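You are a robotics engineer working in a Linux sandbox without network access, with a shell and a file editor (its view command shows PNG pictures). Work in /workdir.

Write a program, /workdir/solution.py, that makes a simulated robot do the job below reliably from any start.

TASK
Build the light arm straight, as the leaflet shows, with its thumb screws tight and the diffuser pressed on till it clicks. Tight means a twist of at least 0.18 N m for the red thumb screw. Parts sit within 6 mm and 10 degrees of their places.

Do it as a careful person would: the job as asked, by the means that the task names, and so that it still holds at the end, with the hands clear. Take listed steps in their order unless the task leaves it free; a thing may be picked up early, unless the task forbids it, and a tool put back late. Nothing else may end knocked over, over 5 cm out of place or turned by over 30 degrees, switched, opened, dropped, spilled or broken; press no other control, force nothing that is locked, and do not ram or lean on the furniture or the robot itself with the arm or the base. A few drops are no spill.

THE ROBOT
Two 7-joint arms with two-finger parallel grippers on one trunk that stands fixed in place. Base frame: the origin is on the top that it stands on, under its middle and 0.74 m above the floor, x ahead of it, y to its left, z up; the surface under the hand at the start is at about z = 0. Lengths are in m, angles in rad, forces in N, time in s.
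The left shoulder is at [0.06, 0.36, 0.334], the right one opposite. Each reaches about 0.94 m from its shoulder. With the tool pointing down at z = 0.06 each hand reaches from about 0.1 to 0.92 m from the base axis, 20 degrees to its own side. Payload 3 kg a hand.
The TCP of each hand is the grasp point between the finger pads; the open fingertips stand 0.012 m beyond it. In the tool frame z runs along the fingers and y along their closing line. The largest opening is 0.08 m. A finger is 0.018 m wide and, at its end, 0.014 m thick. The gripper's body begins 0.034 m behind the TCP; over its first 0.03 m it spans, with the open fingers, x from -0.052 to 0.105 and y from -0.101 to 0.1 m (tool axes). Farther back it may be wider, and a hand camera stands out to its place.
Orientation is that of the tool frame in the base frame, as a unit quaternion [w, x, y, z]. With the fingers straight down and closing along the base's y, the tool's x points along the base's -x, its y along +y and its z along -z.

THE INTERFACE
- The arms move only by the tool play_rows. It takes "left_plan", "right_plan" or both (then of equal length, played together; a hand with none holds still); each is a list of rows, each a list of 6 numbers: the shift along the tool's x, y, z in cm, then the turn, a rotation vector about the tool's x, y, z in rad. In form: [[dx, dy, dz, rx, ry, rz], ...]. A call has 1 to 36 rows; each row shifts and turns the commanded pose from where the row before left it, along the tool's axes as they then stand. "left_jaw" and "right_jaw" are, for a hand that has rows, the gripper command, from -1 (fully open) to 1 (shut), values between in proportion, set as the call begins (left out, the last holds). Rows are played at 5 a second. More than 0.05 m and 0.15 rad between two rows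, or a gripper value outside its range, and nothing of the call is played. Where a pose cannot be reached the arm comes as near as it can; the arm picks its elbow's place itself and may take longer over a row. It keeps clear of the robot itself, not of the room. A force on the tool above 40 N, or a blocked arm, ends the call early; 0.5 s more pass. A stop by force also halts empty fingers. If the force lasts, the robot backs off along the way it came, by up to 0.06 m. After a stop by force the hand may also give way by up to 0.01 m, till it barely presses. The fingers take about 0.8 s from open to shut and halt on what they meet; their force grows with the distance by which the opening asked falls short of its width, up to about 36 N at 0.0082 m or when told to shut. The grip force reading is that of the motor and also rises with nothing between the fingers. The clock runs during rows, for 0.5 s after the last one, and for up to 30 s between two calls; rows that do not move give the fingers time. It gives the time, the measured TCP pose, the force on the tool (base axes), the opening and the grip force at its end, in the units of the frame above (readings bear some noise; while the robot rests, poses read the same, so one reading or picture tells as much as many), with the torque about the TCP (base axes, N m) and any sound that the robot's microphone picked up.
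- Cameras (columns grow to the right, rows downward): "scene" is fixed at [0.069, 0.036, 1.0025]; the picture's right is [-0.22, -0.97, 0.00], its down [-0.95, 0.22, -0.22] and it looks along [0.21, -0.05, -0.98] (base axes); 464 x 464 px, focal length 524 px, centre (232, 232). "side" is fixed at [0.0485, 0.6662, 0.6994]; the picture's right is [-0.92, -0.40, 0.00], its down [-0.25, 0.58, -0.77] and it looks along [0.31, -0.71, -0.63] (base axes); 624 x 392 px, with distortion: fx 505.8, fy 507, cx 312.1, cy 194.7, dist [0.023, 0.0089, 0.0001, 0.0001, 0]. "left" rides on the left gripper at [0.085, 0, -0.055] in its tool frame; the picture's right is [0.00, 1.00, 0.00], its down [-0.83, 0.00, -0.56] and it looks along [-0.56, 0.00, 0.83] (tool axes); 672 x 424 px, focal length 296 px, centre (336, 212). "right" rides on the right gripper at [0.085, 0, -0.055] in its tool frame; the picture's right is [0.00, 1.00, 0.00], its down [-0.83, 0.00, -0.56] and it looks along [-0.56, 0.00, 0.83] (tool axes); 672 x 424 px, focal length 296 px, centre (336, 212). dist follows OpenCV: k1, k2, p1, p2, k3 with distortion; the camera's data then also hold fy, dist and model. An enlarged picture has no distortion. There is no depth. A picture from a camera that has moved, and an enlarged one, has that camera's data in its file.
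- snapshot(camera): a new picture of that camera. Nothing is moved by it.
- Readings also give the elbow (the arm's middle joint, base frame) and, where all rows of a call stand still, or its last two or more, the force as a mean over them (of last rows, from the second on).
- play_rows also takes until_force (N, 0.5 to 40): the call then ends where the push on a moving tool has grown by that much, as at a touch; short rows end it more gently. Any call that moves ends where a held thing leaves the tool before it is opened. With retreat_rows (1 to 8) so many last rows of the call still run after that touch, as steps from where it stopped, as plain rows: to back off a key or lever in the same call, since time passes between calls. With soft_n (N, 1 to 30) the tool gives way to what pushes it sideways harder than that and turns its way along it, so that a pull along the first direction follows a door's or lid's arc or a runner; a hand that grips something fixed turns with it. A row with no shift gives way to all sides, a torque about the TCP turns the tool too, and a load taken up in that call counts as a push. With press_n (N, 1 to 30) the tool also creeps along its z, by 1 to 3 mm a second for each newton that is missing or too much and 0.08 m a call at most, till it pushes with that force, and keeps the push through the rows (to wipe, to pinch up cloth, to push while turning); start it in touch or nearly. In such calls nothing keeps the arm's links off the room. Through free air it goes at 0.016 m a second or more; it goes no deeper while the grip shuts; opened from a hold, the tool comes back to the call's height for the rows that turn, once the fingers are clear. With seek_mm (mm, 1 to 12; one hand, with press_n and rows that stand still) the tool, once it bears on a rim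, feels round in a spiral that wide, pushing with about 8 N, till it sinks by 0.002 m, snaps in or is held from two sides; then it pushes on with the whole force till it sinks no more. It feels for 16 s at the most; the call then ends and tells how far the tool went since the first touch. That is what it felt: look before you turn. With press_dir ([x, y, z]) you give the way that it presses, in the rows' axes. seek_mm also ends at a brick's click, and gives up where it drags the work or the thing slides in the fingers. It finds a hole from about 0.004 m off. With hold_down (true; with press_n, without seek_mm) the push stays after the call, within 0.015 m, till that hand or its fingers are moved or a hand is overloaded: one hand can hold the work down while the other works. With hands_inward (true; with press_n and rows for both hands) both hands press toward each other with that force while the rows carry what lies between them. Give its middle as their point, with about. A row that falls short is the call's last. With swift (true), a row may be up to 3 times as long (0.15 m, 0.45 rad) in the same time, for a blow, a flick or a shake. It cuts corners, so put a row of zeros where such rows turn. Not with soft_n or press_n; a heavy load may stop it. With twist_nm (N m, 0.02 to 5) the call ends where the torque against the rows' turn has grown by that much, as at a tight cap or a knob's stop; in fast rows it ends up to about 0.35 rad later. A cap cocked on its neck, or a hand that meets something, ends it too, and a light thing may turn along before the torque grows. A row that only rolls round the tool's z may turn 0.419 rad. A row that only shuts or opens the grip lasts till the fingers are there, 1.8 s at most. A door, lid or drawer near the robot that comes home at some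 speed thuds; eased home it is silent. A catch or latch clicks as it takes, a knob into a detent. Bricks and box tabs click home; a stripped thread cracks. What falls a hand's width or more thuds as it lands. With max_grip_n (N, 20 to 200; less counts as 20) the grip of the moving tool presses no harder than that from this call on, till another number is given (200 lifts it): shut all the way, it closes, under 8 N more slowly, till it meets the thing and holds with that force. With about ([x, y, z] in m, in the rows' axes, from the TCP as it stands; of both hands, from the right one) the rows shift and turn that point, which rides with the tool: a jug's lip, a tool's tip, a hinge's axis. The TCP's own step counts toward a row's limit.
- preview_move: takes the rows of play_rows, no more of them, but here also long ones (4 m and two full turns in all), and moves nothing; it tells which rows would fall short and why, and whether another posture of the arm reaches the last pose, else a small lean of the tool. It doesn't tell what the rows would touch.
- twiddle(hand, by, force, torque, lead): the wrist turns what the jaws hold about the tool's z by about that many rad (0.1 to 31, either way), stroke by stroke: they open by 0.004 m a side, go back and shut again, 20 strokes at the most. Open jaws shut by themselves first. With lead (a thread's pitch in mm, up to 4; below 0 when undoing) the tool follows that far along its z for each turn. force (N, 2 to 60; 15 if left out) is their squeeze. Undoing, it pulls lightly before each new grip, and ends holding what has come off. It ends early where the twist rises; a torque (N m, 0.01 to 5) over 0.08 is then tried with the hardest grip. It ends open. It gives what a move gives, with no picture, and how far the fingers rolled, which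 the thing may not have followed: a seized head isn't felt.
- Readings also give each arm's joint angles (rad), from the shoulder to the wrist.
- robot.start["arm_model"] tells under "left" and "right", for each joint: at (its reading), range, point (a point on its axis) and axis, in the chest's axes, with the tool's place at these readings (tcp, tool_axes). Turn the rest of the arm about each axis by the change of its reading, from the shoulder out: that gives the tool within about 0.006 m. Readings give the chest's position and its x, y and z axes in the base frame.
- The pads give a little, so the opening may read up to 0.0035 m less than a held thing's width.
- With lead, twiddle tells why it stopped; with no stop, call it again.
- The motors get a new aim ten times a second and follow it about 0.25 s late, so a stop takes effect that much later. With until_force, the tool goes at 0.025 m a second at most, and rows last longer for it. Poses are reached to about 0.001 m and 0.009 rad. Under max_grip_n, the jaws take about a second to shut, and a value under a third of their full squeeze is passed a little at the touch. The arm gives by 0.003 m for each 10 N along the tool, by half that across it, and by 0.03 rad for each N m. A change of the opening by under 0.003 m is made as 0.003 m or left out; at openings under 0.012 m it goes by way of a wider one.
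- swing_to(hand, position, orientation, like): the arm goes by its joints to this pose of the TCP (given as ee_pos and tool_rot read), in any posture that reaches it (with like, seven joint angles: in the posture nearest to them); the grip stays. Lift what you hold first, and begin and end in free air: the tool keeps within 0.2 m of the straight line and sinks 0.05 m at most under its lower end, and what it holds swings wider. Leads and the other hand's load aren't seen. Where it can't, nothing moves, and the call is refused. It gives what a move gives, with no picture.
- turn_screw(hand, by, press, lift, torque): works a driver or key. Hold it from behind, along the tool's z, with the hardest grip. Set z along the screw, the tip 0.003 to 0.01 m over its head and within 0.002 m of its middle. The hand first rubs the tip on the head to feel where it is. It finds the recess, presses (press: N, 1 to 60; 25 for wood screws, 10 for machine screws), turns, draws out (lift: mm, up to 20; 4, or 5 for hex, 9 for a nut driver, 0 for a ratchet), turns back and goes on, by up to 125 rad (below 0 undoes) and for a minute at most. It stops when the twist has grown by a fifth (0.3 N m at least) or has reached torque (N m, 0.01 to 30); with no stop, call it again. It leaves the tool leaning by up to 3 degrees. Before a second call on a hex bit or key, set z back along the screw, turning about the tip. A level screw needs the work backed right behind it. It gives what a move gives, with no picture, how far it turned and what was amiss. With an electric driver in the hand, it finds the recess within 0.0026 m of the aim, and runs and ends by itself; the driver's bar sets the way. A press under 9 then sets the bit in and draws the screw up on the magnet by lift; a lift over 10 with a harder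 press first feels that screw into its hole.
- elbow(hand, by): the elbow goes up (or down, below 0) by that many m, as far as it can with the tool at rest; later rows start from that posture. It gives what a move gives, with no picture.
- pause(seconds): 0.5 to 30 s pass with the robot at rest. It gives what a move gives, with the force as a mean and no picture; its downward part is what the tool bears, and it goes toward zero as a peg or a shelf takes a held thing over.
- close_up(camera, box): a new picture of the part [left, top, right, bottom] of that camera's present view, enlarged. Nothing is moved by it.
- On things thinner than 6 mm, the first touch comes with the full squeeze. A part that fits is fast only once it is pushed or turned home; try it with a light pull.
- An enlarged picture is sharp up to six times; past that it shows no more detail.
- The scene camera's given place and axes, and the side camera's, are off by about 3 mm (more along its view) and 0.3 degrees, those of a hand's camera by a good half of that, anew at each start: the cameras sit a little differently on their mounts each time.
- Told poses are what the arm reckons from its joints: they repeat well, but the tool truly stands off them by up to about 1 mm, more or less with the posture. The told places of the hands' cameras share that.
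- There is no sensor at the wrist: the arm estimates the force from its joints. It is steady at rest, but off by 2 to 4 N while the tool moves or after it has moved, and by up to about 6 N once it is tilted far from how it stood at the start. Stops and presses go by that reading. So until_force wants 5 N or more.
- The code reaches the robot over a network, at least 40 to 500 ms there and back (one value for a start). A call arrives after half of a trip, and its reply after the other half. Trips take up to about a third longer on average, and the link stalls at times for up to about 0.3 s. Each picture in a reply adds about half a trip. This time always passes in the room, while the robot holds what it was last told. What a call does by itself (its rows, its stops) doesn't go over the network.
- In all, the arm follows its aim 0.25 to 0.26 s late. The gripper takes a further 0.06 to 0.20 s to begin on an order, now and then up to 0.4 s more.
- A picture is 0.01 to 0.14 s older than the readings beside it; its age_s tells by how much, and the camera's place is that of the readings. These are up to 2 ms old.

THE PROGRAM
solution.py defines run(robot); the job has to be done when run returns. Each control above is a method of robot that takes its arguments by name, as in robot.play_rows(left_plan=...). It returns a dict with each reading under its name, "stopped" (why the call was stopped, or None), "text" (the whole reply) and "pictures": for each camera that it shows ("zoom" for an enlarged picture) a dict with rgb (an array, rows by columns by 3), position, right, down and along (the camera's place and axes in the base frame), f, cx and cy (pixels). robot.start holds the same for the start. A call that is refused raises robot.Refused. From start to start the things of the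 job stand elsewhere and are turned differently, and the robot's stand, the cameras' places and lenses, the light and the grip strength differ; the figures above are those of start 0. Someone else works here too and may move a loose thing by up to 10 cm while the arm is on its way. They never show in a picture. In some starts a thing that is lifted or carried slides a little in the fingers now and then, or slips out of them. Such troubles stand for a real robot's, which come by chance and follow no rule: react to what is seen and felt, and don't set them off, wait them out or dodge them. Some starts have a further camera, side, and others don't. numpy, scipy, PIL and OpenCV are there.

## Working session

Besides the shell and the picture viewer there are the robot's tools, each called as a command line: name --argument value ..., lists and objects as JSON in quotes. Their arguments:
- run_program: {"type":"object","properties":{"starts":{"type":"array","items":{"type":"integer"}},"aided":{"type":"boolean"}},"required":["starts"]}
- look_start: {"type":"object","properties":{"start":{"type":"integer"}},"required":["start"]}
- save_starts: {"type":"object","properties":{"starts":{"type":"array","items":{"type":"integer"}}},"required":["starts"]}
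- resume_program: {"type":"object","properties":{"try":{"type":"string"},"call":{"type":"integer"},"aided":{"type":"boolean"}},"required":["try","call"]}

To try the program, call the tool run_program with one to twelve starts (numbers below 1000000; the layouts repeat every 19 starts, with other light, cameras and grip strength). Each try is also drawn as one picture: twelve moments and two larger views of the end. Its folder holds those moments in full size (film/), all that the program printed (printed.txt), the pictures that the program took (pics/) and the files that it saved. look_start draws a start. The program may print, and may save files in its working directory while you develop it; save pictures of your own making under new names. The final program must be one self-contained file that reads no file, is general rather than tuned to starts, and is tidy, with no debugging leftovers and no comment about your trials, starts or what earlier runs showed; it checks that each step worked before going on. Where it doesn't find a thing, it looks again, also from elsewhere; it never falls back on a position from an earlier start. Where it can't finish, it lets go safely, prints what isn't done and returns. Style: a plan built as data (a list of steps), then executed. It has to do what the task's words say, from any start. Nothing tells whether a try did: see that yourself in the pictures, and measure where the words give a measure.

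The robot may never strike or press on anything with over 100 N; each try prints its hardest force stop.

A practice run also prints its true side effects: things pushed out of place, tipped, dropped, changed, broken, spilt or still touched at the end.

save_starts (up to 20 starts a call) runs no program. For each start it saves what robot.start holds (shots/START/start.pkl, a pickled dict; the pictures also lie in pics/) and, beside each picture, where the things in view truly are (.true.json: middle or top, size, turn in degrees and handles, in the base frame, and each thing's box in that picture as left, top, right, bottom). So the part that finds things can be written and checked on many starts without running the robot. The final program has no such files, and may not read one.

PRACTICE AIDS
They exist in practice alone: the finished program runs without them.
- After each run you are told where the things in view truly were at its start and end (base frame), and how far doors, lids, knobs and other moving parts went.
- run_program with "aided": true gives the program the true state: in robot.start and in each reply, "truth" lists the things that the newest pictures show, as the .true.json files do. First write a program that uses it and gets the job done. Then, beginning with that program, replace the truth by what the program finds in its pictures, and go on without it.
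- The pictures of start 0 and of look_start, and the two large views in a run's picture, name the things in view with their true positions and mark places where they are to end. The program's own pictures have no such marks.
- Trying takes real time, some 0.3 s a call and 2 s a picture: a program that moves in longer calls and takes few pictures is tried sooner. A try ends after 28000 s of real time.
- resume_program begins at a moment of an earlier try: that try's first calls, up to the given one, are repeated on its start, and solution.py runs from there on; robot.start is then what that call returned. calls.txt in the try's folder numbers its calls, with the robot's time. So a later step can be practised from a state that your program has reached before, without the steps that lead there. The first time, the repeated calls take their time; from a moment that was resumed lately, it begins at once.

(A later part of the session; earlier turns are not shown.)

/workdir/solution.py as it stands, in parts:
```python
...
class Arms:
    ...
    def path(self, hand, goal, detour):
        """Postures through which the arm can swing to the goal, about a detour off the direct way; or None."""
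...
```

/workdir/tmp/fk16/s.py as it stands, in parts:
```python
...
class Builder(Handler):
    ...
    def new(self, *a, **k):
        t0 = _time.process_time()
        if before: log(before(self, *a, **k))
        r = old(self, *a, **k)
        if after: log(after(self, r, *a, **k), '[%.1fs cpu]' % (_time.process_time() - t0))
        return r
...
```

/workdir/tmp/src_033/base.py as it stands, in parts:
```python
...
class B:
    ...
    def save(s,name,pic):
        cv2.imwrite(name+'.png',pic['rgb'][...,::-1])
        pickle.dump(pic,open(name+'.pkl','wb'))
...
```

run_program --starts '[133,134,135,136,137,138,139,159,163,164,168,170]'

```text
start 133: the program ran to its end; ended at 1362 s after 545 calls; force stops 0; side effects: none; picture: runs/036_start133/film.png
truly, at the start (base frame, m): long blue arm middle [0.274, 0.22, 0.017], turned -30.0 degrees; short gold arm middle [0.283, -0.009, 0.017], turned 68.0 degrees; video lamp middle [0.238, 0.126, 0.018], turned 36.0 degrees; red thumb screw middle [0.42, 0.087, 0.021], turned 48.0 degrees; red thumb screw middle [0.509, -0.037, 0.013], turned -15.0 degrees; red thumb screw middle [0.263, -0.123, 0.021], turned -157.0 degrees; white diffuser middle [0.301, -0.199, 0.016], turned -71.0 degrees; light arm leaflet middle [0.628, 0.018, 0.133], turned -90.0 degrees; screw holder middle [0.433, -0.05, 0.019], turned -90.0 degrees; hand grip middle [0.365, 0.146, 0.019], turned -90.0 degrees; light arm board middle [0.345, 0.03, 0.008], turned -90.0 degrees
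truly, at the end (base frame, m): long blue arm middle [0.365, 0.053, 0.017], turned -90.0 degrees; short gold arm middle [0.365, -0.013, 0.017], turned -90.0 degrees; video lamp middle [0.364, -0.066, 0.018], turned -91.0 degrees; red thumb screw middle [0.365, 0.094, 0.031], turned -148.0 degrees; red thumb screw middle [0.365, -0.039, 0.031], turned 106.0 degrees; red thumb screw middle [0.365, 0.013, 0.031], turned 109.0 degrees; white diffuser middle [0.364, -0.079, 0.03], turned -72.0 degrees; hand grip middle [0.365, 0.146, 0.019], turned -90.0 degrees
Done: find the board and the hand grip
Trying to slide the long blue arm into the grip: the right hand met something
Done: slide the long blue arm into the grip
Done: stand the first thumb screw in its joint
Done: tighten the first thumb screw
Trying to slide the short gold arm into the blue one: the short gold arm does not sit right in its joint
Done: slide the short gold arm into the blue one
Done: stand the second thumb screw in its joint
Done: tighten the second thumb screw
Done: slide the lamp into the gold arm
Done: stand the third thumb screw in its joint
Done: tighten the third thumb screw
Done: set the diffuser on the lamp
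Done: press the diffuser on till it clicks

start 134: the program ran to its end; ended at 1304 s after 546 calls; force stops 0; side effects: none; picture: runs/036_start134/film.png
truly, at the start (base frame, m): long blue arm middle [0.265, 0.077, 0.017], turned 138.0 degrees; short gold arm middle [0.283, -0.073, 0.017], turned 160.0 degrees; video lamp middle [0.459, -0.192, 0.018], turned 106.0 degrees; red thumb screw middle [0.455, 0.036, 0.013], turned 83.0 degrees; red thumb screw middle [0.39, -0.049, 0.02], turned -22.0 degrees; red thumb screw middle [0.446, -0.3, 0.009], turned -4.0 degrees; white diffuser middle [0.345, -0.136, 0.016], turned 102.0 degrees; light arm leaflet middle [0.616, 0.059, 0.133], turned -86.0 degrees; hand grip middle [0.365, 0.146, 0.019], turned -90.0 degrees; screw holder middle [0.433, -0.05, 0.019], turned -90.0 degrees; light arm board middle [0.345, 0.03, 0.008], turned -90.0 degrees
truly, at the end (base frame, m): long blue arm middle [0.364, 0.052, 0.017], turned -90.0 degrees; short gold arm middle [0.364, -0.013, 0.017], turned -91.0 degrees; video lamp middle [0.364, -0.067, 0.018], turned -89.0 degrees; red thumb screw middle [0.364, 0.012, 0.031], turned 3.0 degrees; red thumb screw middle [0.365, 0.093, 0.031], turned 58.0 degrees; red thumb screw middle [0.364, -0.039, 0.031], turned -104.0 degrees; white diffuser middle [0.364, -0.079, 0.03], turned -47.0 degrees; light arm leaflet middle [0.616, 0.059, 0.133], turned -86.0 degrees; hand grip middle [0.364, 0.145, 0.019], turned -90.0 degrees
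Done: find the board and the hand grip
Done: slide the long blue arm into the grip
Done: stand the first thumb screw in its joint
Done: tighten the first thumb screw
Done: slide the short gold arm into the blue one
Trying to stand the second thumb screw in its joint: the red thumb screw sat badly in the right hand
Done: stand the second thumb screw in its joint
Done: tighten the second thumb screw
Done: slide the lamp into the gold arm
Done: stand the third thumb screw in its joint
Done: tighten the third thumb screw
Done: set the diffuser on the lamp
Done: press the diffuser on till it clicks

start 135: the program ran to its end; ended at 1274 s after 567 calls; force stops 0; side effects: none; picture: runs/036_start135/film.png
truly, at the start (base frame, m): long blue arm middle [0.232, 0.262, 0.017], turned -108.0 degrees; short gold arm middle [0.38, -0.012, 0.017], turned -98.0 degrees; video lamp middle [0.261, -0.218, 0.018], turned -13.0 degrees; red thumb screw middle [0.418, 0.086, 0.021], turned -146.0 degrees; red thumb screw middle [0.414, 0.153, 0.021], turned 46.0 degrees; red thumb screw middle [0.469, -0.237, 0.013], turned -21.0 degrees; white diffuser middle [0.344, -0.239, 0.016], turned -165.0 degrees; light arm leaflet middle [0.578, 0.018, 0.133], turned -90.0 degrees; screw holder middle [0.433, -0.05, 0.019], turned -90.0 degrees; hand grip middle [0.365, 0.146, 0.019], turned -90.0 degrees; light arm board middle [0.345, 0.03, 0.008], turned -90.0 degrees
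truly, at the end (base frame, m): long blue arm middle [0.365, 0.052, 0.017], turned -90.0 degrees; short gold arm middle [0.364, -0.014, 0.017], turned -90.0 degrees; video lamp middle [0.364, -0.067, 0.018], turned -90.0 degrees; red thumb screw middle [0.364, 0.092, 0.031], turned -114.0 degrees; red thumb screw middle [0.365, 0.012, 0.031], turned -116.0 degrees; red thumb screw middle [0.364, -0.04, 0.031], turned -103.0 degrees; white diffuser middle [0.364, -0.08, 0.03], turned 170.0 degrees; hand grip middle [0.364, 0.144, 0.019], turned -90.0 degrees
Done: find the board and the hand grip
Done: slide the long blue arm into the grip
Done: stand the first thumb screw in its joint
Done: tighten the first thumb screw
Done: slide the short gold arm into the blue one
Done: stand the second thumb screw in its joint
Done: tighten the second thumb screw
Done: slide the lamp into the gold arm
Done: stand the third thumb screw in its joint
Done: tighten the third thumb screw
Done: set the diffuser on the lamp
Done: press the diffuser on till it clicks

start 136: the program ran to its end; ended at 1229 s after 533 calls; force stops 0; side effects: none; picture: runs/036_start136/film.png
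truly, at the start (base frame, m): long blue arm middle [0.274, 0.31, 0.017], turned -143.0 degrees; short gold arm middle [0.333, -0.006, 0.017], turned 177.0 degrees; video lamp middle [0.224, -0.115, 0.018], turned 26.0 degrees; red thumb screw middle [0.38, 0.05, 0.021], turned -174.0 degrees; red thumb screw middle [0.449, 0.119, 0.017], turned -8.0 degrees; red thumb screw middle [0.335, -0.139, 0.017], turned 97.0 degrees; white diffuser middle [0.228, 0.082, 0.016], turned -127.0 degrees; light arm leaflet middle [0.613, 0.111, 0.133], turned -88.0 degrees; screw holder middle [0.433, 0.0, 0.019], turned -90.0 degrees; hand grip middle [0.365, 0.196, 0.019], turned -90.0 degrees; light arm board middle [0.345, 0.08, 0.008], turned -90.0 degrees
truly, at the end (base frame, m): long blue arm middle [0.366, 0.102, 0.017], turned -90.0 degrees; short gold arm middle [0.366, 0.036, 0.017], turned -90.0 degrees; video lamp middle [0.365, -0.018, 0.018], turned -90.0 degrees; red thumb screw middle [0.366, 0.01, 0.031], turned -76.0 degrees; red thumb screw middle [0.366, 0.142, 0.031], turned 94.0 degrees; red thumb screw middle [0.366, 0.062, 0.031], turned -24.0 degrees; white diffuser middle [0.365, -0.03, 0.03], turned -97.0 degrees; light arm leaflet middle [0.613, 0.111, 0.133], turned -88.0 degrees; hand grip middle [0.366, 0.194, 0.019], turned -90.0 degrees
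Done: find the board and the hand grip
Done: slide the long blue arm into the grip
Done: stand the first thumb screw in its joint
Done: tighten the first thumb screw
Done: slide the short gold arm into the blue one
Done: stand the second thumb screw in its joint
Done: tighten the second thumb screw
Trying to slide the lamp into the gold arm: the video lamp does not sit right in its joint
Done: slide the lamp into the gold arm
Done: stand the third thumb screw in its joint
Done: tighten the third thumb screw
Done: set the diffuser on the lamp
Done: press the diffuser on till it clicks

start 137: the program ran to its end; ended at 1712 s after 841 calls; force stops 0; side effects: none; picture: runs/036_start137/film.png
truly, at the start (base frame, m): long blue arm middle [0.269, 0.044, 0.017], turned 7.0 degrees; short gold arm middle [0.324, -0.071, 0.017], turned -15.0 degrees; video lamp middle [0.337, -0.226, 0.018], turned 140.0 degrees; red thumb screw middle [0.444, -0.068, 0.021], turned 47.0 degrees; red thumb screw middle [0.413, 0.048, 0.017], turned 107.0 degrees; red thumb screw middle [0.455, -0.32, 0.013], turned 88.0 degrees; white diffuser middle [0.241, -0.336, 0.014], turned 73.0 degrees; light arm leaflet middle [0.6, -0.042, 0.133], turned -93.0 degrees; hand grip middle [0.365, 0.046, 0.019], turned -90.0 degrees; screw holder middle [0.433, -0.15, 0.019], turned -90.0 degrees; light arm board middle [0.345, -0.07, 0.008], turned -90.0 degrees
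truly, at the end (base frame, m): long blue arm middle [0.365, -0.046, 0.017], turned -90.0 degrees; short gold arm middle [0.365, -0.112, 0.017], turned -90.0 degrees; video lamp middle [0.365, -0.165, 0.018], turned -90.0 degrees; red thumb screw middle [0.364, -0.007, 0.031], turned 15.0 degrees; red thumb screw middle [0.365, -0.086, 0.031], turned 18.0 degrees; red thumb screw middle [0.365, -0.138, 0.031], turned 167.0 degrees; white diffuser middle [0.365, -0.178, 0.03], turned -13.0 degrees; screw holder middle [0.433, -0.15, 0.019], turned -90.0 degrees; light arm leaflet middle [0.6, -0.042, 0.133], turned -93.0 degrees
Done: find the board and the hand grip
Done: slide the long blue arm into the grip
Trying to stand the first thumb screw in its joint: the left hand did not get hold of the red thumb screw
Done: stand the first thumb screw in its joint
Done: tighten the first thumb screw
Trying to slide the short gold arm into the blue one: the short gold arm slipped out of the left hand
Trying to slide the short gold arm into the blue one: the short gold arm does not sit right in its joint
Done: slide the short gold arm into the blue one
Trying to stand the second thumb screw in its joint: the red thumb screw does not go into the joint
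Done: slide the short gold arm into the blue one
Done: stand the second thumb screw in its joint
Done: tighten the second thumb screw
Done: slide the lamp into the gold arm
Done: stand the third thumb screw in its joint
Done: tighten the third thumb screw
Done: set the diffuser on the lamp
Done: press the diffuser on till it clicks

start 138: the program ran to its end; ended at 1306 s after 575 calls; force stops 0; side effects: none; picture: runs/036_start138/film.png
truly, at the start (base frame, m): long blue arm middle [0.217, 0.139, 0.015], turned 28.0 degrees; short gold arm middle [0.309, -0.012, 0.017], turned 124.0 degrees; video lamp middle [0.371, -0.129, 0.018], turned -80.0 degrees; red thumb screw middle [0.403, 0.092, 0.021], turned -107.0 degrees; red thumb screw middle [0.427, 0.03, 0.017], turned 12.0 degrees; red thumb screw middle [0.321, -0.161, 0.021], turned -82.0 degrees; white diffuser middle [0.502, -0.309, 0.008], turned 6.0 degrees; light arm leaflet middle [0.606, -0.022, 0.133], turned -87.0 degrees; hand grip middle [0.365, 0.096, 0.019], turned -90.0 degrees; screw holder middle [0.433, -0.1, 0.019], turned -90.0 degrees; light arm board middle [0.345, -0.02, 0.008], turned -90.0 degrees
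truly, at the end (base frame, m): long blue arm middle [0.365, 0.002, 0.017], turned -90.0 degrees; short gold arm middle [0.366, -0.064, 0.017], turned -89.0 degrees; video lamp middle [0.366, -0.117, 0.018], turned -90.0 degrees; red thumb screw middle [0.366, -0.09, 0.031], turned -106.0 degrees; red thumb screw middle [0.365, -0.038, 0.031], turned -91.0 degrees; red thumb screw middle [0.365, 0.042, 0.031], turned 31.0 degrees; white diffuser middle [0.366, -0.129, 0.03], turned -53.0 degrees; screw holder middle [0.433, -0.101, 0.019], turned -90.0 degrees
Done: find the board and the hand grip
Done: slide the long blue arm into the grip
Done: stand the first thumb screw in its joint
Done: tighten the first thumb screw
Trying to slide the short gold arm into the blue one: the short gold arm does not sit right in its joint
Done: slide the short gold arm into the blue one
Done: stand the second thumb screw in its joint
Done: tighten the second thumb screw
Done: slide the lamp into the gold arm
Done: stand the third thumb screw in its joint
Done: tighten the third thumb screw
Done: set the diffuser on the lamp
Done: press the diffuser on till it clicks

start 139: the program ran to its end; ended at 1374 s after 573 calls; force stops 0; side effects: none; picture: runs/036_start139/film.png
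truly, at the start (base frame, m): long blue arm middle [0.283, 0.209, 0.017], turned 105.0 degrees; short gold arm middle [0.309, -0.013, 0.017], turned -66.0 degrees; video lamp middle [0.447, -0.159, 0.018], turned 136.0 degrees; red thumb screw middle [0.486, 0.022, 0.012], turned -153.0 degrees; red thumb screw middle [0.404, 0.11, 0.017], turned 149.0 degrees; red thumb screw middle [0.358, -0.18, 0.021], turned 108.0 degrees; white diffuser middle [0.308, -0.201, 0.014], turned -107.0 degrees; light arm leaflet middle [0.616, 0.062, 0.133], turned -88.0 degrees; screw holder middle [0.433, 0.0, 0.019], turned -90.0 degrees; hand grip middle [0.365, 0.196, 0.019], turned -90.0 degrees; light arm board middle [0.345, 0.08, 0.008], turned -90.0 degrees
truly, at the end (base frame, m): long blue arm middle [0.365, 0.103, 0.017], turned -89.0 degrees; short gold arm middle [0.366, 0.037, 0.017], turned -90.0 degrees; video lamp middle [0.365, -0.017, 0.018], turned -91.0 degrees; red thumb screw middle [0.365, 0.011, 0.031], turned 14.0 degrees; red thumb screw middle [0.364, 0.143, 0.031], turned -135.0 degrees; red thumb screw middle [0.366, 0.063, 0.031], turned 48.0 degrees; white diffuser middle [0.365, -0.029, 0.03], turned 8.0 degrees; hand grip middle [0.364, 0.196, 0.019], turned -90.0 degrees; light arm leaflet middle [0.616, 0.062, 0.133], turned -88.0 degrees
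Done: find the board and the hand grip
Trying to slide the long blue arm into the grip: the right hand did not get hold of the long blue arm
Done: slide the long blue arm into the grip
Done: stand the first thumb screw in its joint
Done: tighten the first thumb screw
Done: slide the short gold arm into the blue one
Done: stand the second thumb screw in its joint
Done: tighten the second thumb screw
Done: slide the lamp into the gold arm
Done: stand the third thumb screw in its joint
Done: tighten the third thumb screw
Done: set the diffuser on the lamp
Done: press the diffuser on till it clicks

start 159: the program ran to its end; ended at 1501 s after 651 calls; force stops 0; side effects: none; picture: runs/036_start159/film.png
truly, at the start (base frame, m): long blue arm middle [0.292, 0.213, 0.017], turned -39.0 degrees; short gold arm middle [0.271, 0.033, 0.017], turned 86.0 degrees; video lamp middle [0.172, 0.046, 0.018], turned -11.0 degrees; red thumb screw middle [0.397, 0.079, 0.021], turned 82.0 degrees; red thumb screw middle [0.371, -0.012, 0.021], turned 119.0 degrees; red thumb screw middle [0.408, -0.286, 0.013], turned 99.0 degrees; white diffuser middle [0.304, -0.25, 0.016], turned 87.0 degrees; light arm leaflet middle [0.546, 0.009, 0.133], turned -87.0 degrees; hand grip middle [0.315, 0.096, 0.019], turned -90.0 degrees; screw holder middle [0.383, -0.1, 0.019], turned -90.0 degrees; light arm board middle [0.295, -0.02, 0.008], turned -90.0 degrees
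truly, at the end (base frame, m): long blue arm middle [0.313, 0.003, 0.017], turned -90.0 degrees; short gold arm middle [0.313, -0.062, 0.017], turned -90.0 degrees; video lamp middle [0.314, -0.116, 0.018], turned -89.0 degrees; red thumb screw middle [0.313, -0.037, 0.031], turned 42.0 degrees; red thumb screw middle [0.314, 0.043, 0.031], turned -150.0 degrees; red thumb screw middle [0.313, -0.088, 0.031], turned 58.0 degrees; white diffuser middle [0.314, -0.128, 0.03], turned 87.0 degrees
Done: find the board and the hand grip
Trying to slide the long blue arm into the grip: the long blue arm does not sit right in its joint
Done: slide the long blue arm into the grip
Done: stand the first thumb screw in its joint
Done: tighten the first thumb screw
Done: slide the short gold arm into the blue one
Done: stand the second thumb screw in its joint
Done: tighten the second thumb screw
Done: slide the lamp into the gold arm
Trying to stand the third thumb screw in its joint: the red thumb screw slipped out of the right hand
Trying to stand the third thumb screw in its joint: the red thumb screw has slid in the left hand
Trying to stand the third thumb screw in its joint: the red thumb screw slipped out of the left hand
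Done: stand the third thumb screw in its joint
Done: tighten the third thumb screw
Done: set the diffuser on the lamp
Done: press the diffuser on till it clicks

start 163: the program ran to its end; ended at 1294 s after 632 calls; force stops 0; side effects: none; picture: runs/036_start163/film.png
truly, at the start (base frame, m): long blue arm middle [0.194, 0.07, 0.017], turned 10.0 degrees; short gold arm middle [0.274, -0.04, 0.017], turned -76.0 degrees; video lamp middle [0.254, -0.27, 0.01], turned 8.0 degrees; red thumb screw middle [0.395, 0.151, 0.017], turned 83.0 degrees; red thumb screw middle [0.459, 0.01, 0.009], turned -8.0 degrees; red thumb screw middle [0.159, -0.192, 0.009], turned -28.0 degrees; white diffuser middle [0.313, -0.184, 0.016], turned -61.0 degrees; light arm leaflet middle [0.571, 0.043, 0.133], turned -87.0 degrees; screw holder middle [0.383, -0.05, 0.019], turned -90.0 degrees; hand grip middle [0.315, 0.146, 0.019], turned -90.0 degrees; light arm board middle [0.295, 0.03, 0.008], turned -90.0 degrees
truly, at the end (base frame, m): long blue arm middle [0.317, 0.053, 0.017], turned -90.0 degrees; short gold arm middle [0.317, -0.013, 0.017], turned -92.0 degrees; video lamp middle [0.316, -0.067, 0.018], turned -91.0 degrees; red thumb screw middle [0.317, 0.093, 0.031], turned 177.0 degrees; red thumb screw middle [0.317, 0.013, 0.031], turned -22.0 degrees; red thumb screw middle [0.316, -0.039, 0.031], turned -131.0 degrees; white diffuser middle [0.316, -0.079, 0.03], turned -121.0 degrees; light arm leaflet middle [0.571, 0.043, 0.133], turned -87.0 degrees
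Done: find the board and the hand grip
Done: slide the long blue arm into the grip
Done: stand the first thumb screw in its joint
Done: tighten the first thumb screw
Trying to slide the short gold arm into the blue one: the left hand did not get hold of the short gold arm
Done: slide the short gold arm into the blue one
Done: stand the second thumb screw in its joint
Done: tighten the second thumb screw
Trying to slide the lamp into the gold arm: the left arm finds no way there
Done: slide the lamp into the gold arm
Done: stand the third thumb screw in its joint
Done: tighten the third thumb screw
Done: set the diffuser on the lamp
Done: press the diffuser on till it clicks

start 164: the program ran to its end; ended at 1561 s after 608 calls; force stops 0; side effects: none; picture: runs/036_start164/film.png
truly, at the start (base frame, m): long blue arm middle [0.401, 0.09, 0.017], turned 129.0 degrees; short gold arm middle [0.267, 0.001, 0.017], turned -22.0 degrees; video lamp middle [0.269, -0.296, 0.017], turned -89.0 degrees; red thumb screw middle [0.456, -0.026, 0.009], turned 10.0 degrees; red thumb screw middle [0.445, -0.066, 0.023], turned -22.0 degrees; red thumb screw middle [0.337, -0.323, 0.023], turned -91.0 degrees; white diffuser middle [0.135, -0.217, 0.008], turned -115.0 degrees; light arm leaflet middle [0.565, -0.063, 0.133], turned -90.0 degrees; screw holder middle [0.383, -0.1, 0.019], turned -90.0 degrees; hand grip middle [0.315, 0.096, 0.019], turned -90.0 degrees; light arm board middle [0.295, -0.02, 0.008], turned -90.0 degrees
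truly, at the end (base frame, m): long blue arm middle [0.315, 0.003, 0.017], turned -90.0 degrees; short gold arm middle [0.315, -0.063, 0.017], turned -90.0 degrees; video lamp middle [0.315, -0.116, 0.018], turned -90.0 degrees; red thumb screw middle [0.315, -0.037, 0.031], turned 13.0 degrees; red thumb screw middle [0.315, 0.043, 0.031], turned 77.0 degrees; red thumb screw middle [0.315, -0.089, 0.031], turned 54.0 degrees; white diffuser middle [0.315, -0.128, 0.03], turned 147.0 degrees; light arm leaflet middle [0.565, -0.063, 0.133], turned -90.0 degrees
Done: find the board and the hand grip
Trying to slide the long blue arm into the grip: the short gold arm slipped out of the right hand
Done: slide the long blue arm into the grip
Done: stand the first thumb screw in its joint
Done: tighten the first thumb screw
Trying to slide the short gold arm into the blue one: the short gold arm slipped out of the left hand
Done: slide the short gold arm into the blue one
Done: stand the second thumb screw in its joint
Done: tighten the second thumb screw
Done: slide the lamp into the gold arm
Done: stand the third thumb screw in its joint
Done: tighten the third thumb screw
Done: set the diffuser on the lamp
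Done: press the diffuser on till it clicks

start 168: the program ran to its end; ended at 1325 s after 594 calls; force stops 0; side effects: none; picture: runs/036_start168/film.png
truly, at the start (base frame, m): long blue arm middle [0.211, 0.147, 0.017], turned -81.0 degrees; short gold arm middle [0.236, 0.035, 0.017], turned 26.0 degrees; video lamp middle [0.235, -0.079, 0.018], turned 47.0 degrees; red thumb screw middle [0.352, 0.137, 0.021], turned 91.0 degrees; red thumb screw middle [0.432, 0.068, 0.013], turned 33.0 degrees; red thumb screw middle [0.141, -0.238, 0.012], turned -58.0 degrees; white diffuser middle [0.136, -0.066, 0.008], turned -50.0 degrees; light arm leaflet middle [0.557, 0.121, 0.133], turned -88.0 degrees; hand grip middle [0.315, 0.196, 0.019], turned -90.0 degrees; screw holder middle [0.383, 0.0, 0.019], turned -90.0 degrees; light arm board middle [0.295, 0.08, 0.008], turned -90.0 degrees
truly, at the end (base frame, m): long blue arm middle [0.315, 0.104, 0.017], turned -90.0 degrees; short gold arm middle [0.315, 0.038, 0.017], turned -91.0 degrees; video lamp middle [0.314, -0.016, 0.018], turned -90.0 degrees; red thumb screw middle [0.315, 0.064, 0.031], turned 35.0 degrees; red thumb screw middle [0.315, 0.144, 0.031], turned -88.0 degrees; red thumb screw middle [0.315, 0.012, 0.031], turned -144.0 degrees; white diffuser middle [0.314, -0.028, 0.03], turned 12.0 degrees; light arm leaflet middle [0.557, 0.121, 0.133], turned -88.0 degrees; hand grip middle [0.315, 0.196, 0.019], turned -90.0 degrees
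Done: find the board and the hand grip
Done: slide the long blue arm into the grip
Done: stand the first thumb screw in its joint
Done: tighten the first thumb screw
Done: slide the short gold arm into the blue one
Done: stand the second thumb screw in its joint
Done: tighten the second thumb screw
Trying to slide the lamp into the gold arm: the video lamp does not sit right in its joint
Done: slide the lamp into the gold arm
Done: stand the third thumb screw in its joint
Done: tighten the third thumb screw
Done: set the diffuser on the lamp
Done: press the diffuser on till it clicks

start 170: the program ran to its end; ended at 1412 s after 615 calls; force stops 0; side effects: none; picture: runs/036_start170/film.png
truly, at the start (base frame, m): long blue arm middle [0.189, 0.22, 0.017], turned 34.0 degrees; short gold arm middle [0.288, 0.047, 0.017], turned 100.0 degrees; video lamp middle [0.17, 0.125, 0.018], turned -36.0 degrees; red thumb screw middle [0.406, 0.192, 0.013], turned 81.0 degrees; red thumb screw middle [0.433, 0.146, 0.012], turned -15.0 degrees; red thumb screw middle [0.345, -0.248, 0.013], turned 47.0 degrees; white diffuser middle [0.162, -0.157, 0.013], turned -109.0 degrees; light arm leaflet middle [0.557, 0.077, 0.133], turned -90.0 degrees; screw holder middle [0.383, 0.0, 0.019], turned -90.0 degrees; light arm board middle [0.295, 0.08, 0.008], turned -90.0 degrees; hand grip middle [0.315, 0.196, 0.019], turned -90.0 degrees
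truly, at the end (base frame, m): long blue arm middle [0.315, 0.102, 0.017], turned -90.0 degrees; short gold arm middle [0.314, 0.037, 0.017], turned -90.0 degrees; video lamp middle [0.315, -0.017, 0.018], turned -90.0 degrees; red thumb screw middle [0.315, 0.143, 0.031], turned 15.0 degrees; red thumb screw middle [0.315, 0.062, 0.031], turned 47.0 degrees; red thumb screw middle [0.314, 0.011, 0.031], turned 1.0 degrees; white diffuser middle [0.314, -0.029, 0.03], turned 120.0 degrees; light arm leaflet middle [0.557, 0.077, 0.133], turned -90.0 degrees; hand grip middle [0.315, 0.195, 0.019], turned -90.0 degrees
Done: find the board and the hand grip
Trying to slide the long blue arm into the grip: the right hand met something
Done: slide the long blue arm into the grip
Done: stand the first thumb screw in its joint
Done: tighten the first thumb screw
Done: slide the short gold arm into the blue one
Done: stand the second thumb screw in its joint
Done: tighten the second thumb screw
Done: slide the lamp into the gold arm
Done: stand the third thumb screw in its joint
Done: tighten the third thumb screw
Done: set the diffuser on the lamp
Done: press the diffuser on till it clicks
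```

```bash
cd /workdir && cmp solution.py runs/036_start170/solution.py && echo same && python3 - <<'E'
from PIL import Image, ImageDraw
import glob,os
rs=sorted(glob.glob('runs/036_start*'))
W=Image.new('RGB',(4*464,3*464))
for i,r in enumerate(rs):
    im=Image.open(sorted(glob.glob(r+'/film/*'))[-1]).convert('RGB'); im.thumbnail((464,464)); ImageDraw.Draw(im).text((4,4),r[-3:],fill=(255,255,0)); W.paste(im,(i%4*464,i//4*464))
W.save('tmp/ends036.png')
W=Image.new('RGB',(6*330,4*230))
for k,r in enumerate(('runs/036_start133','runs/036_start170')):
    fs=sorted(glob.glob(r+'/pics/*zoom.png'))[3:15]
    for i,f in enumerate(fs):
        im=Image.open(f).convert('RGB'); im.thumbnail((330,230)); ImageDraw.Draw(im).text((3,3),r[-3:]+' '+os.path.basename(f)[:3],fill=(255,255,0)); W.paste(im,(i%6*330,(2*k+i//6)*230))
W.save('tmp/met036.png')
E
```

```text
same
```

View /workdir/tmp/ends036.png

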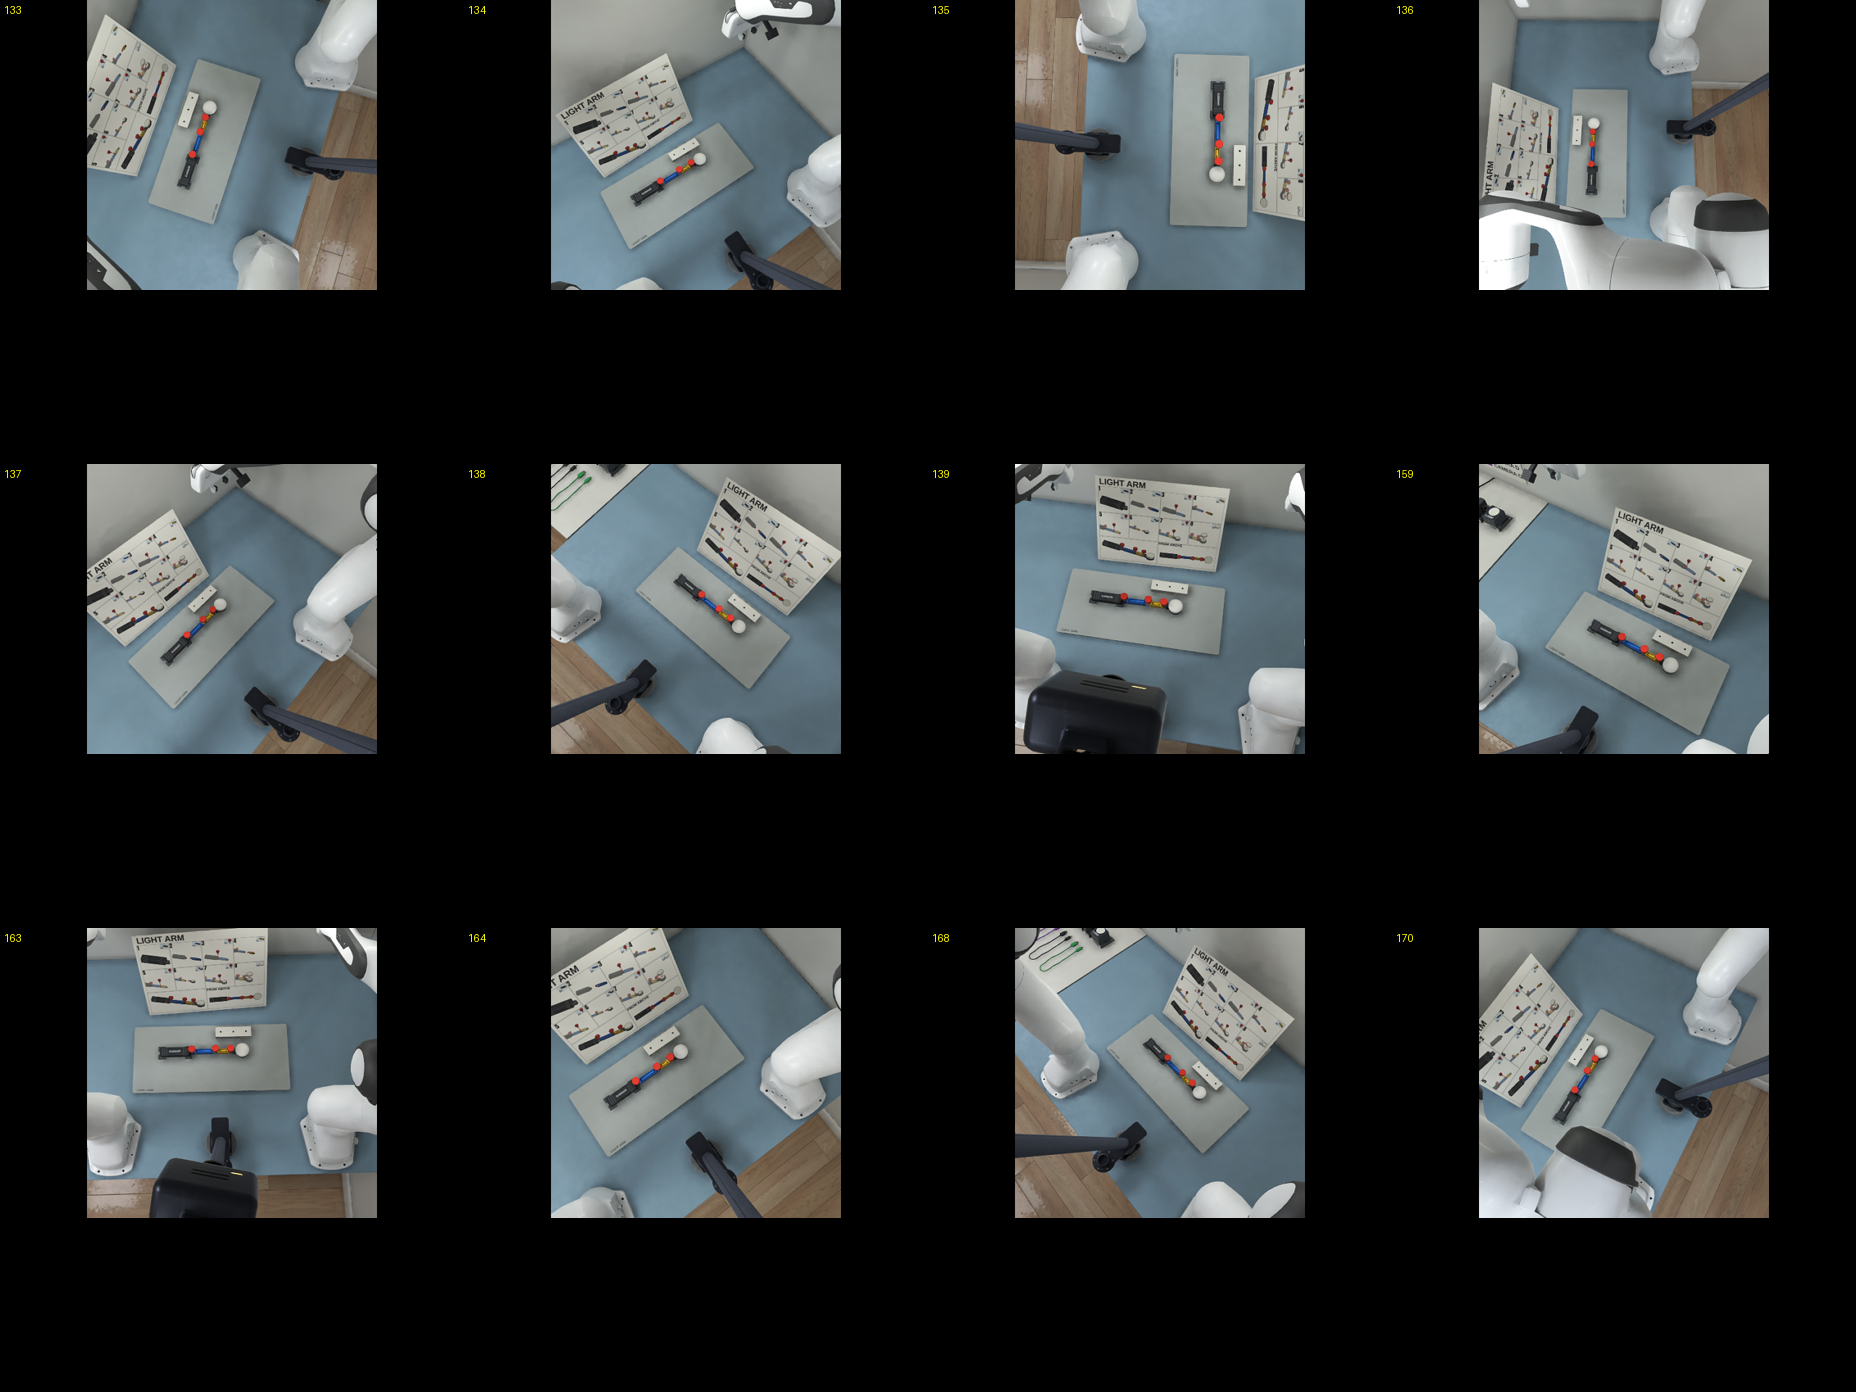

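View /workdir/tmp/met036.png

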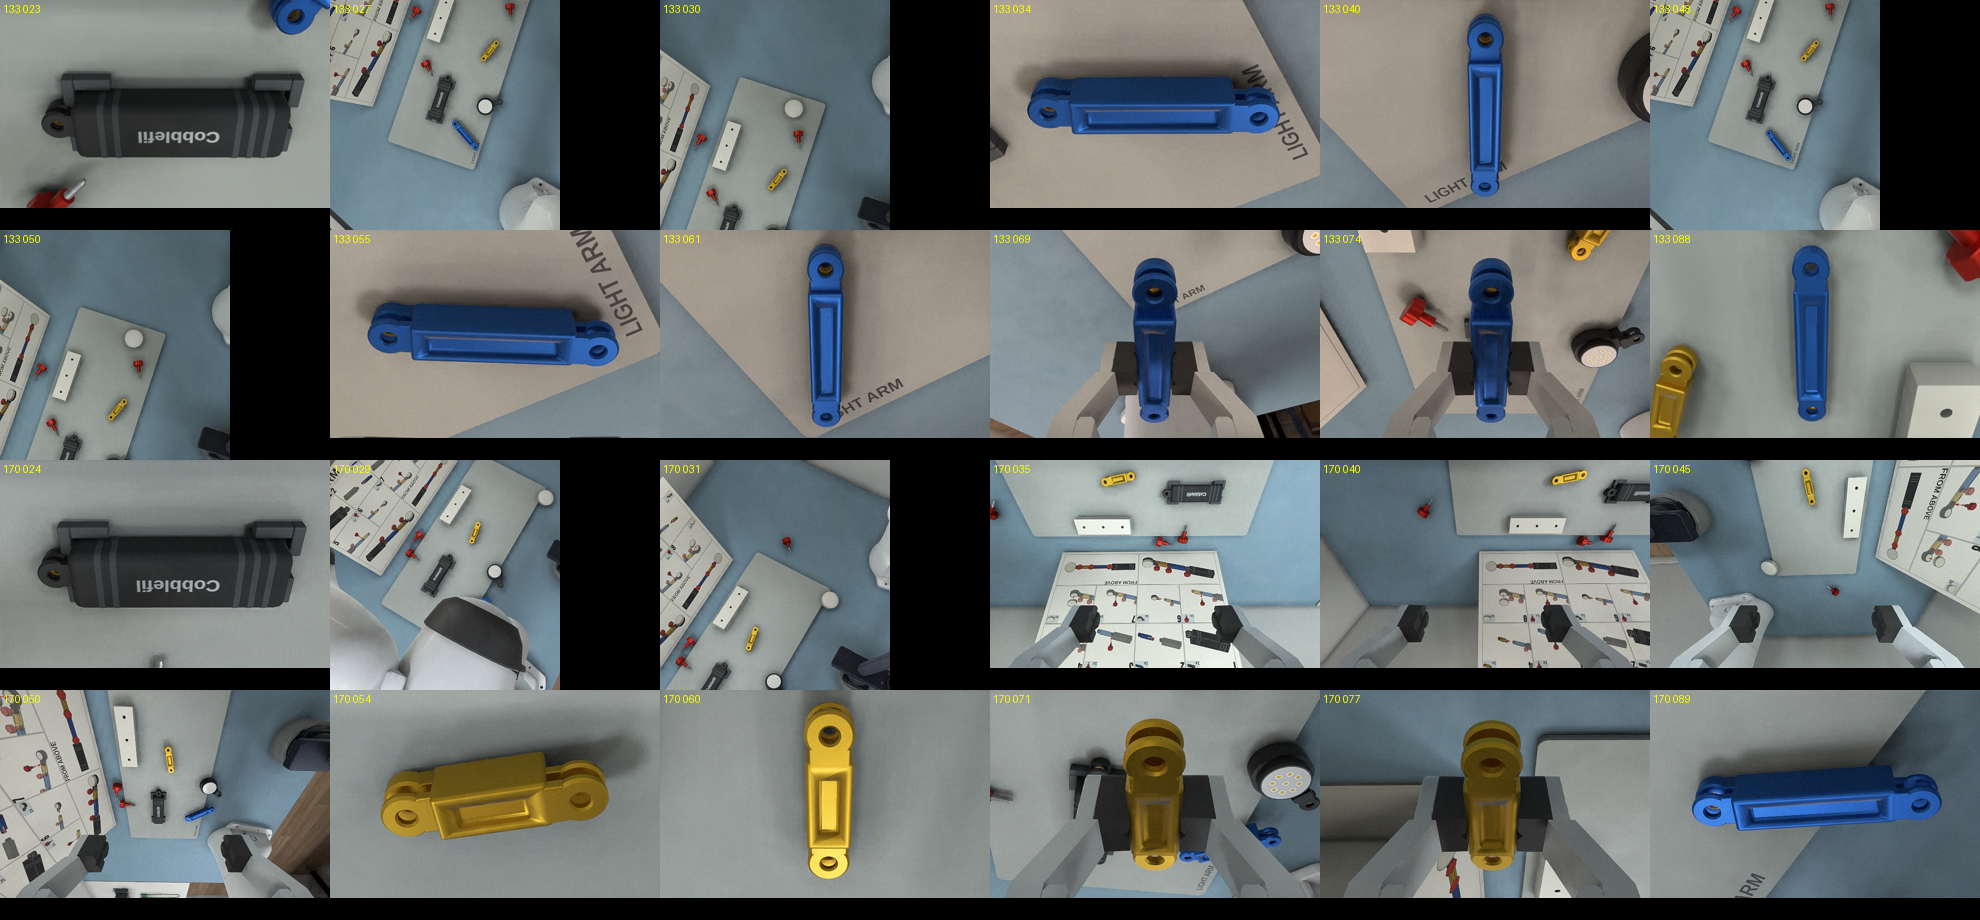

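```bash
cd /workdir && cmp solution.py tmp/solution_036.py && echo "identical to the last run's file" && python3 -m py_compile solution.py && echo compiles && wc -l solution.py && (grep -nE "truth|open\(|pickle|imwrite|\.save\(|np\.load" solution.py || echo "no truth use, no file reading or saving")
```

```text
identical to the last run's file
compiles
2147 solution.py
no truth use, no file reading or saving
```

View /workdir/tmp/ends036.png

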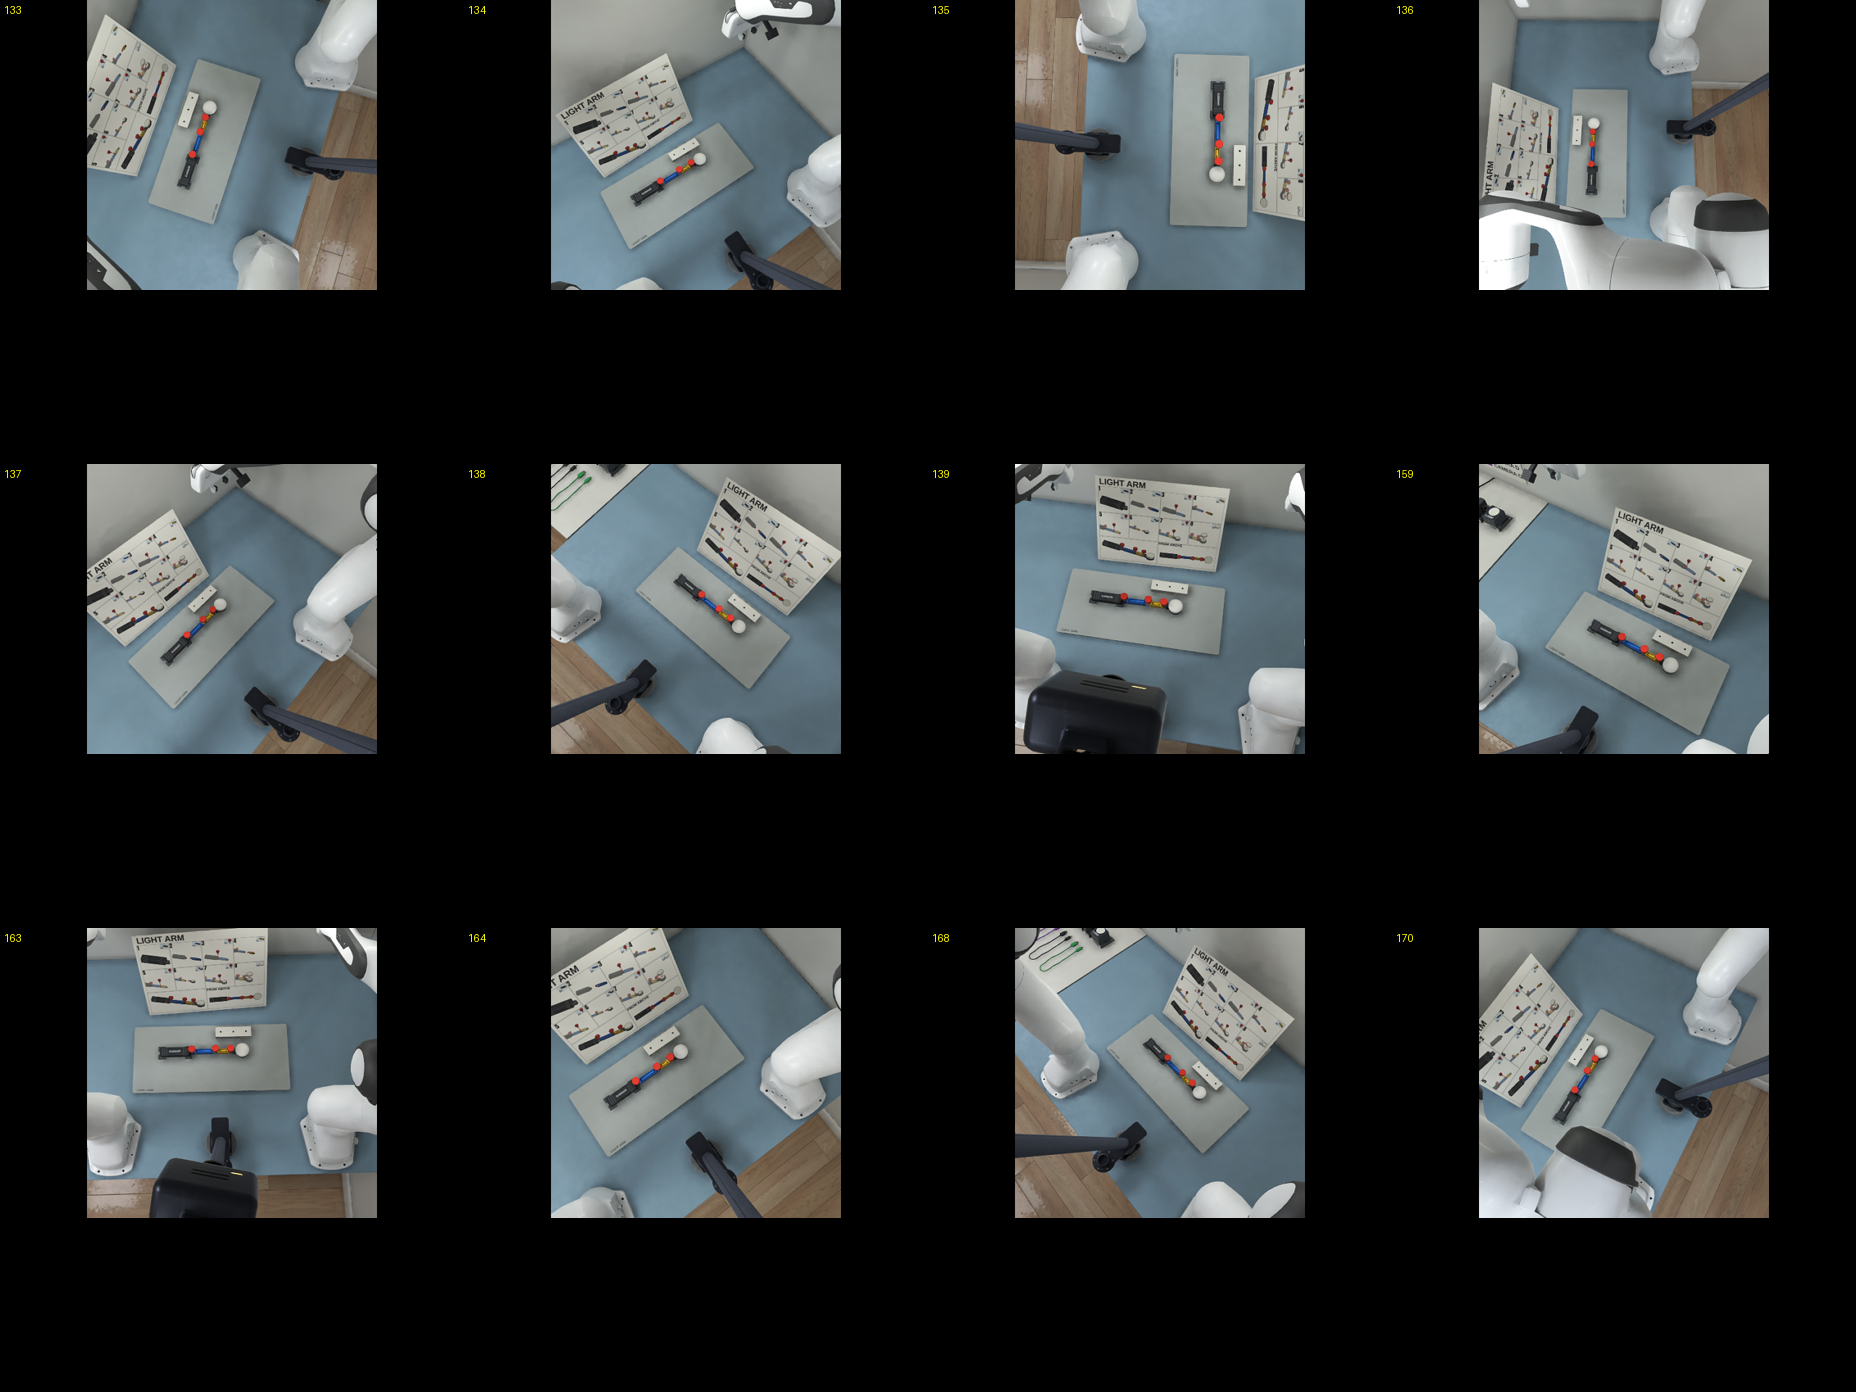

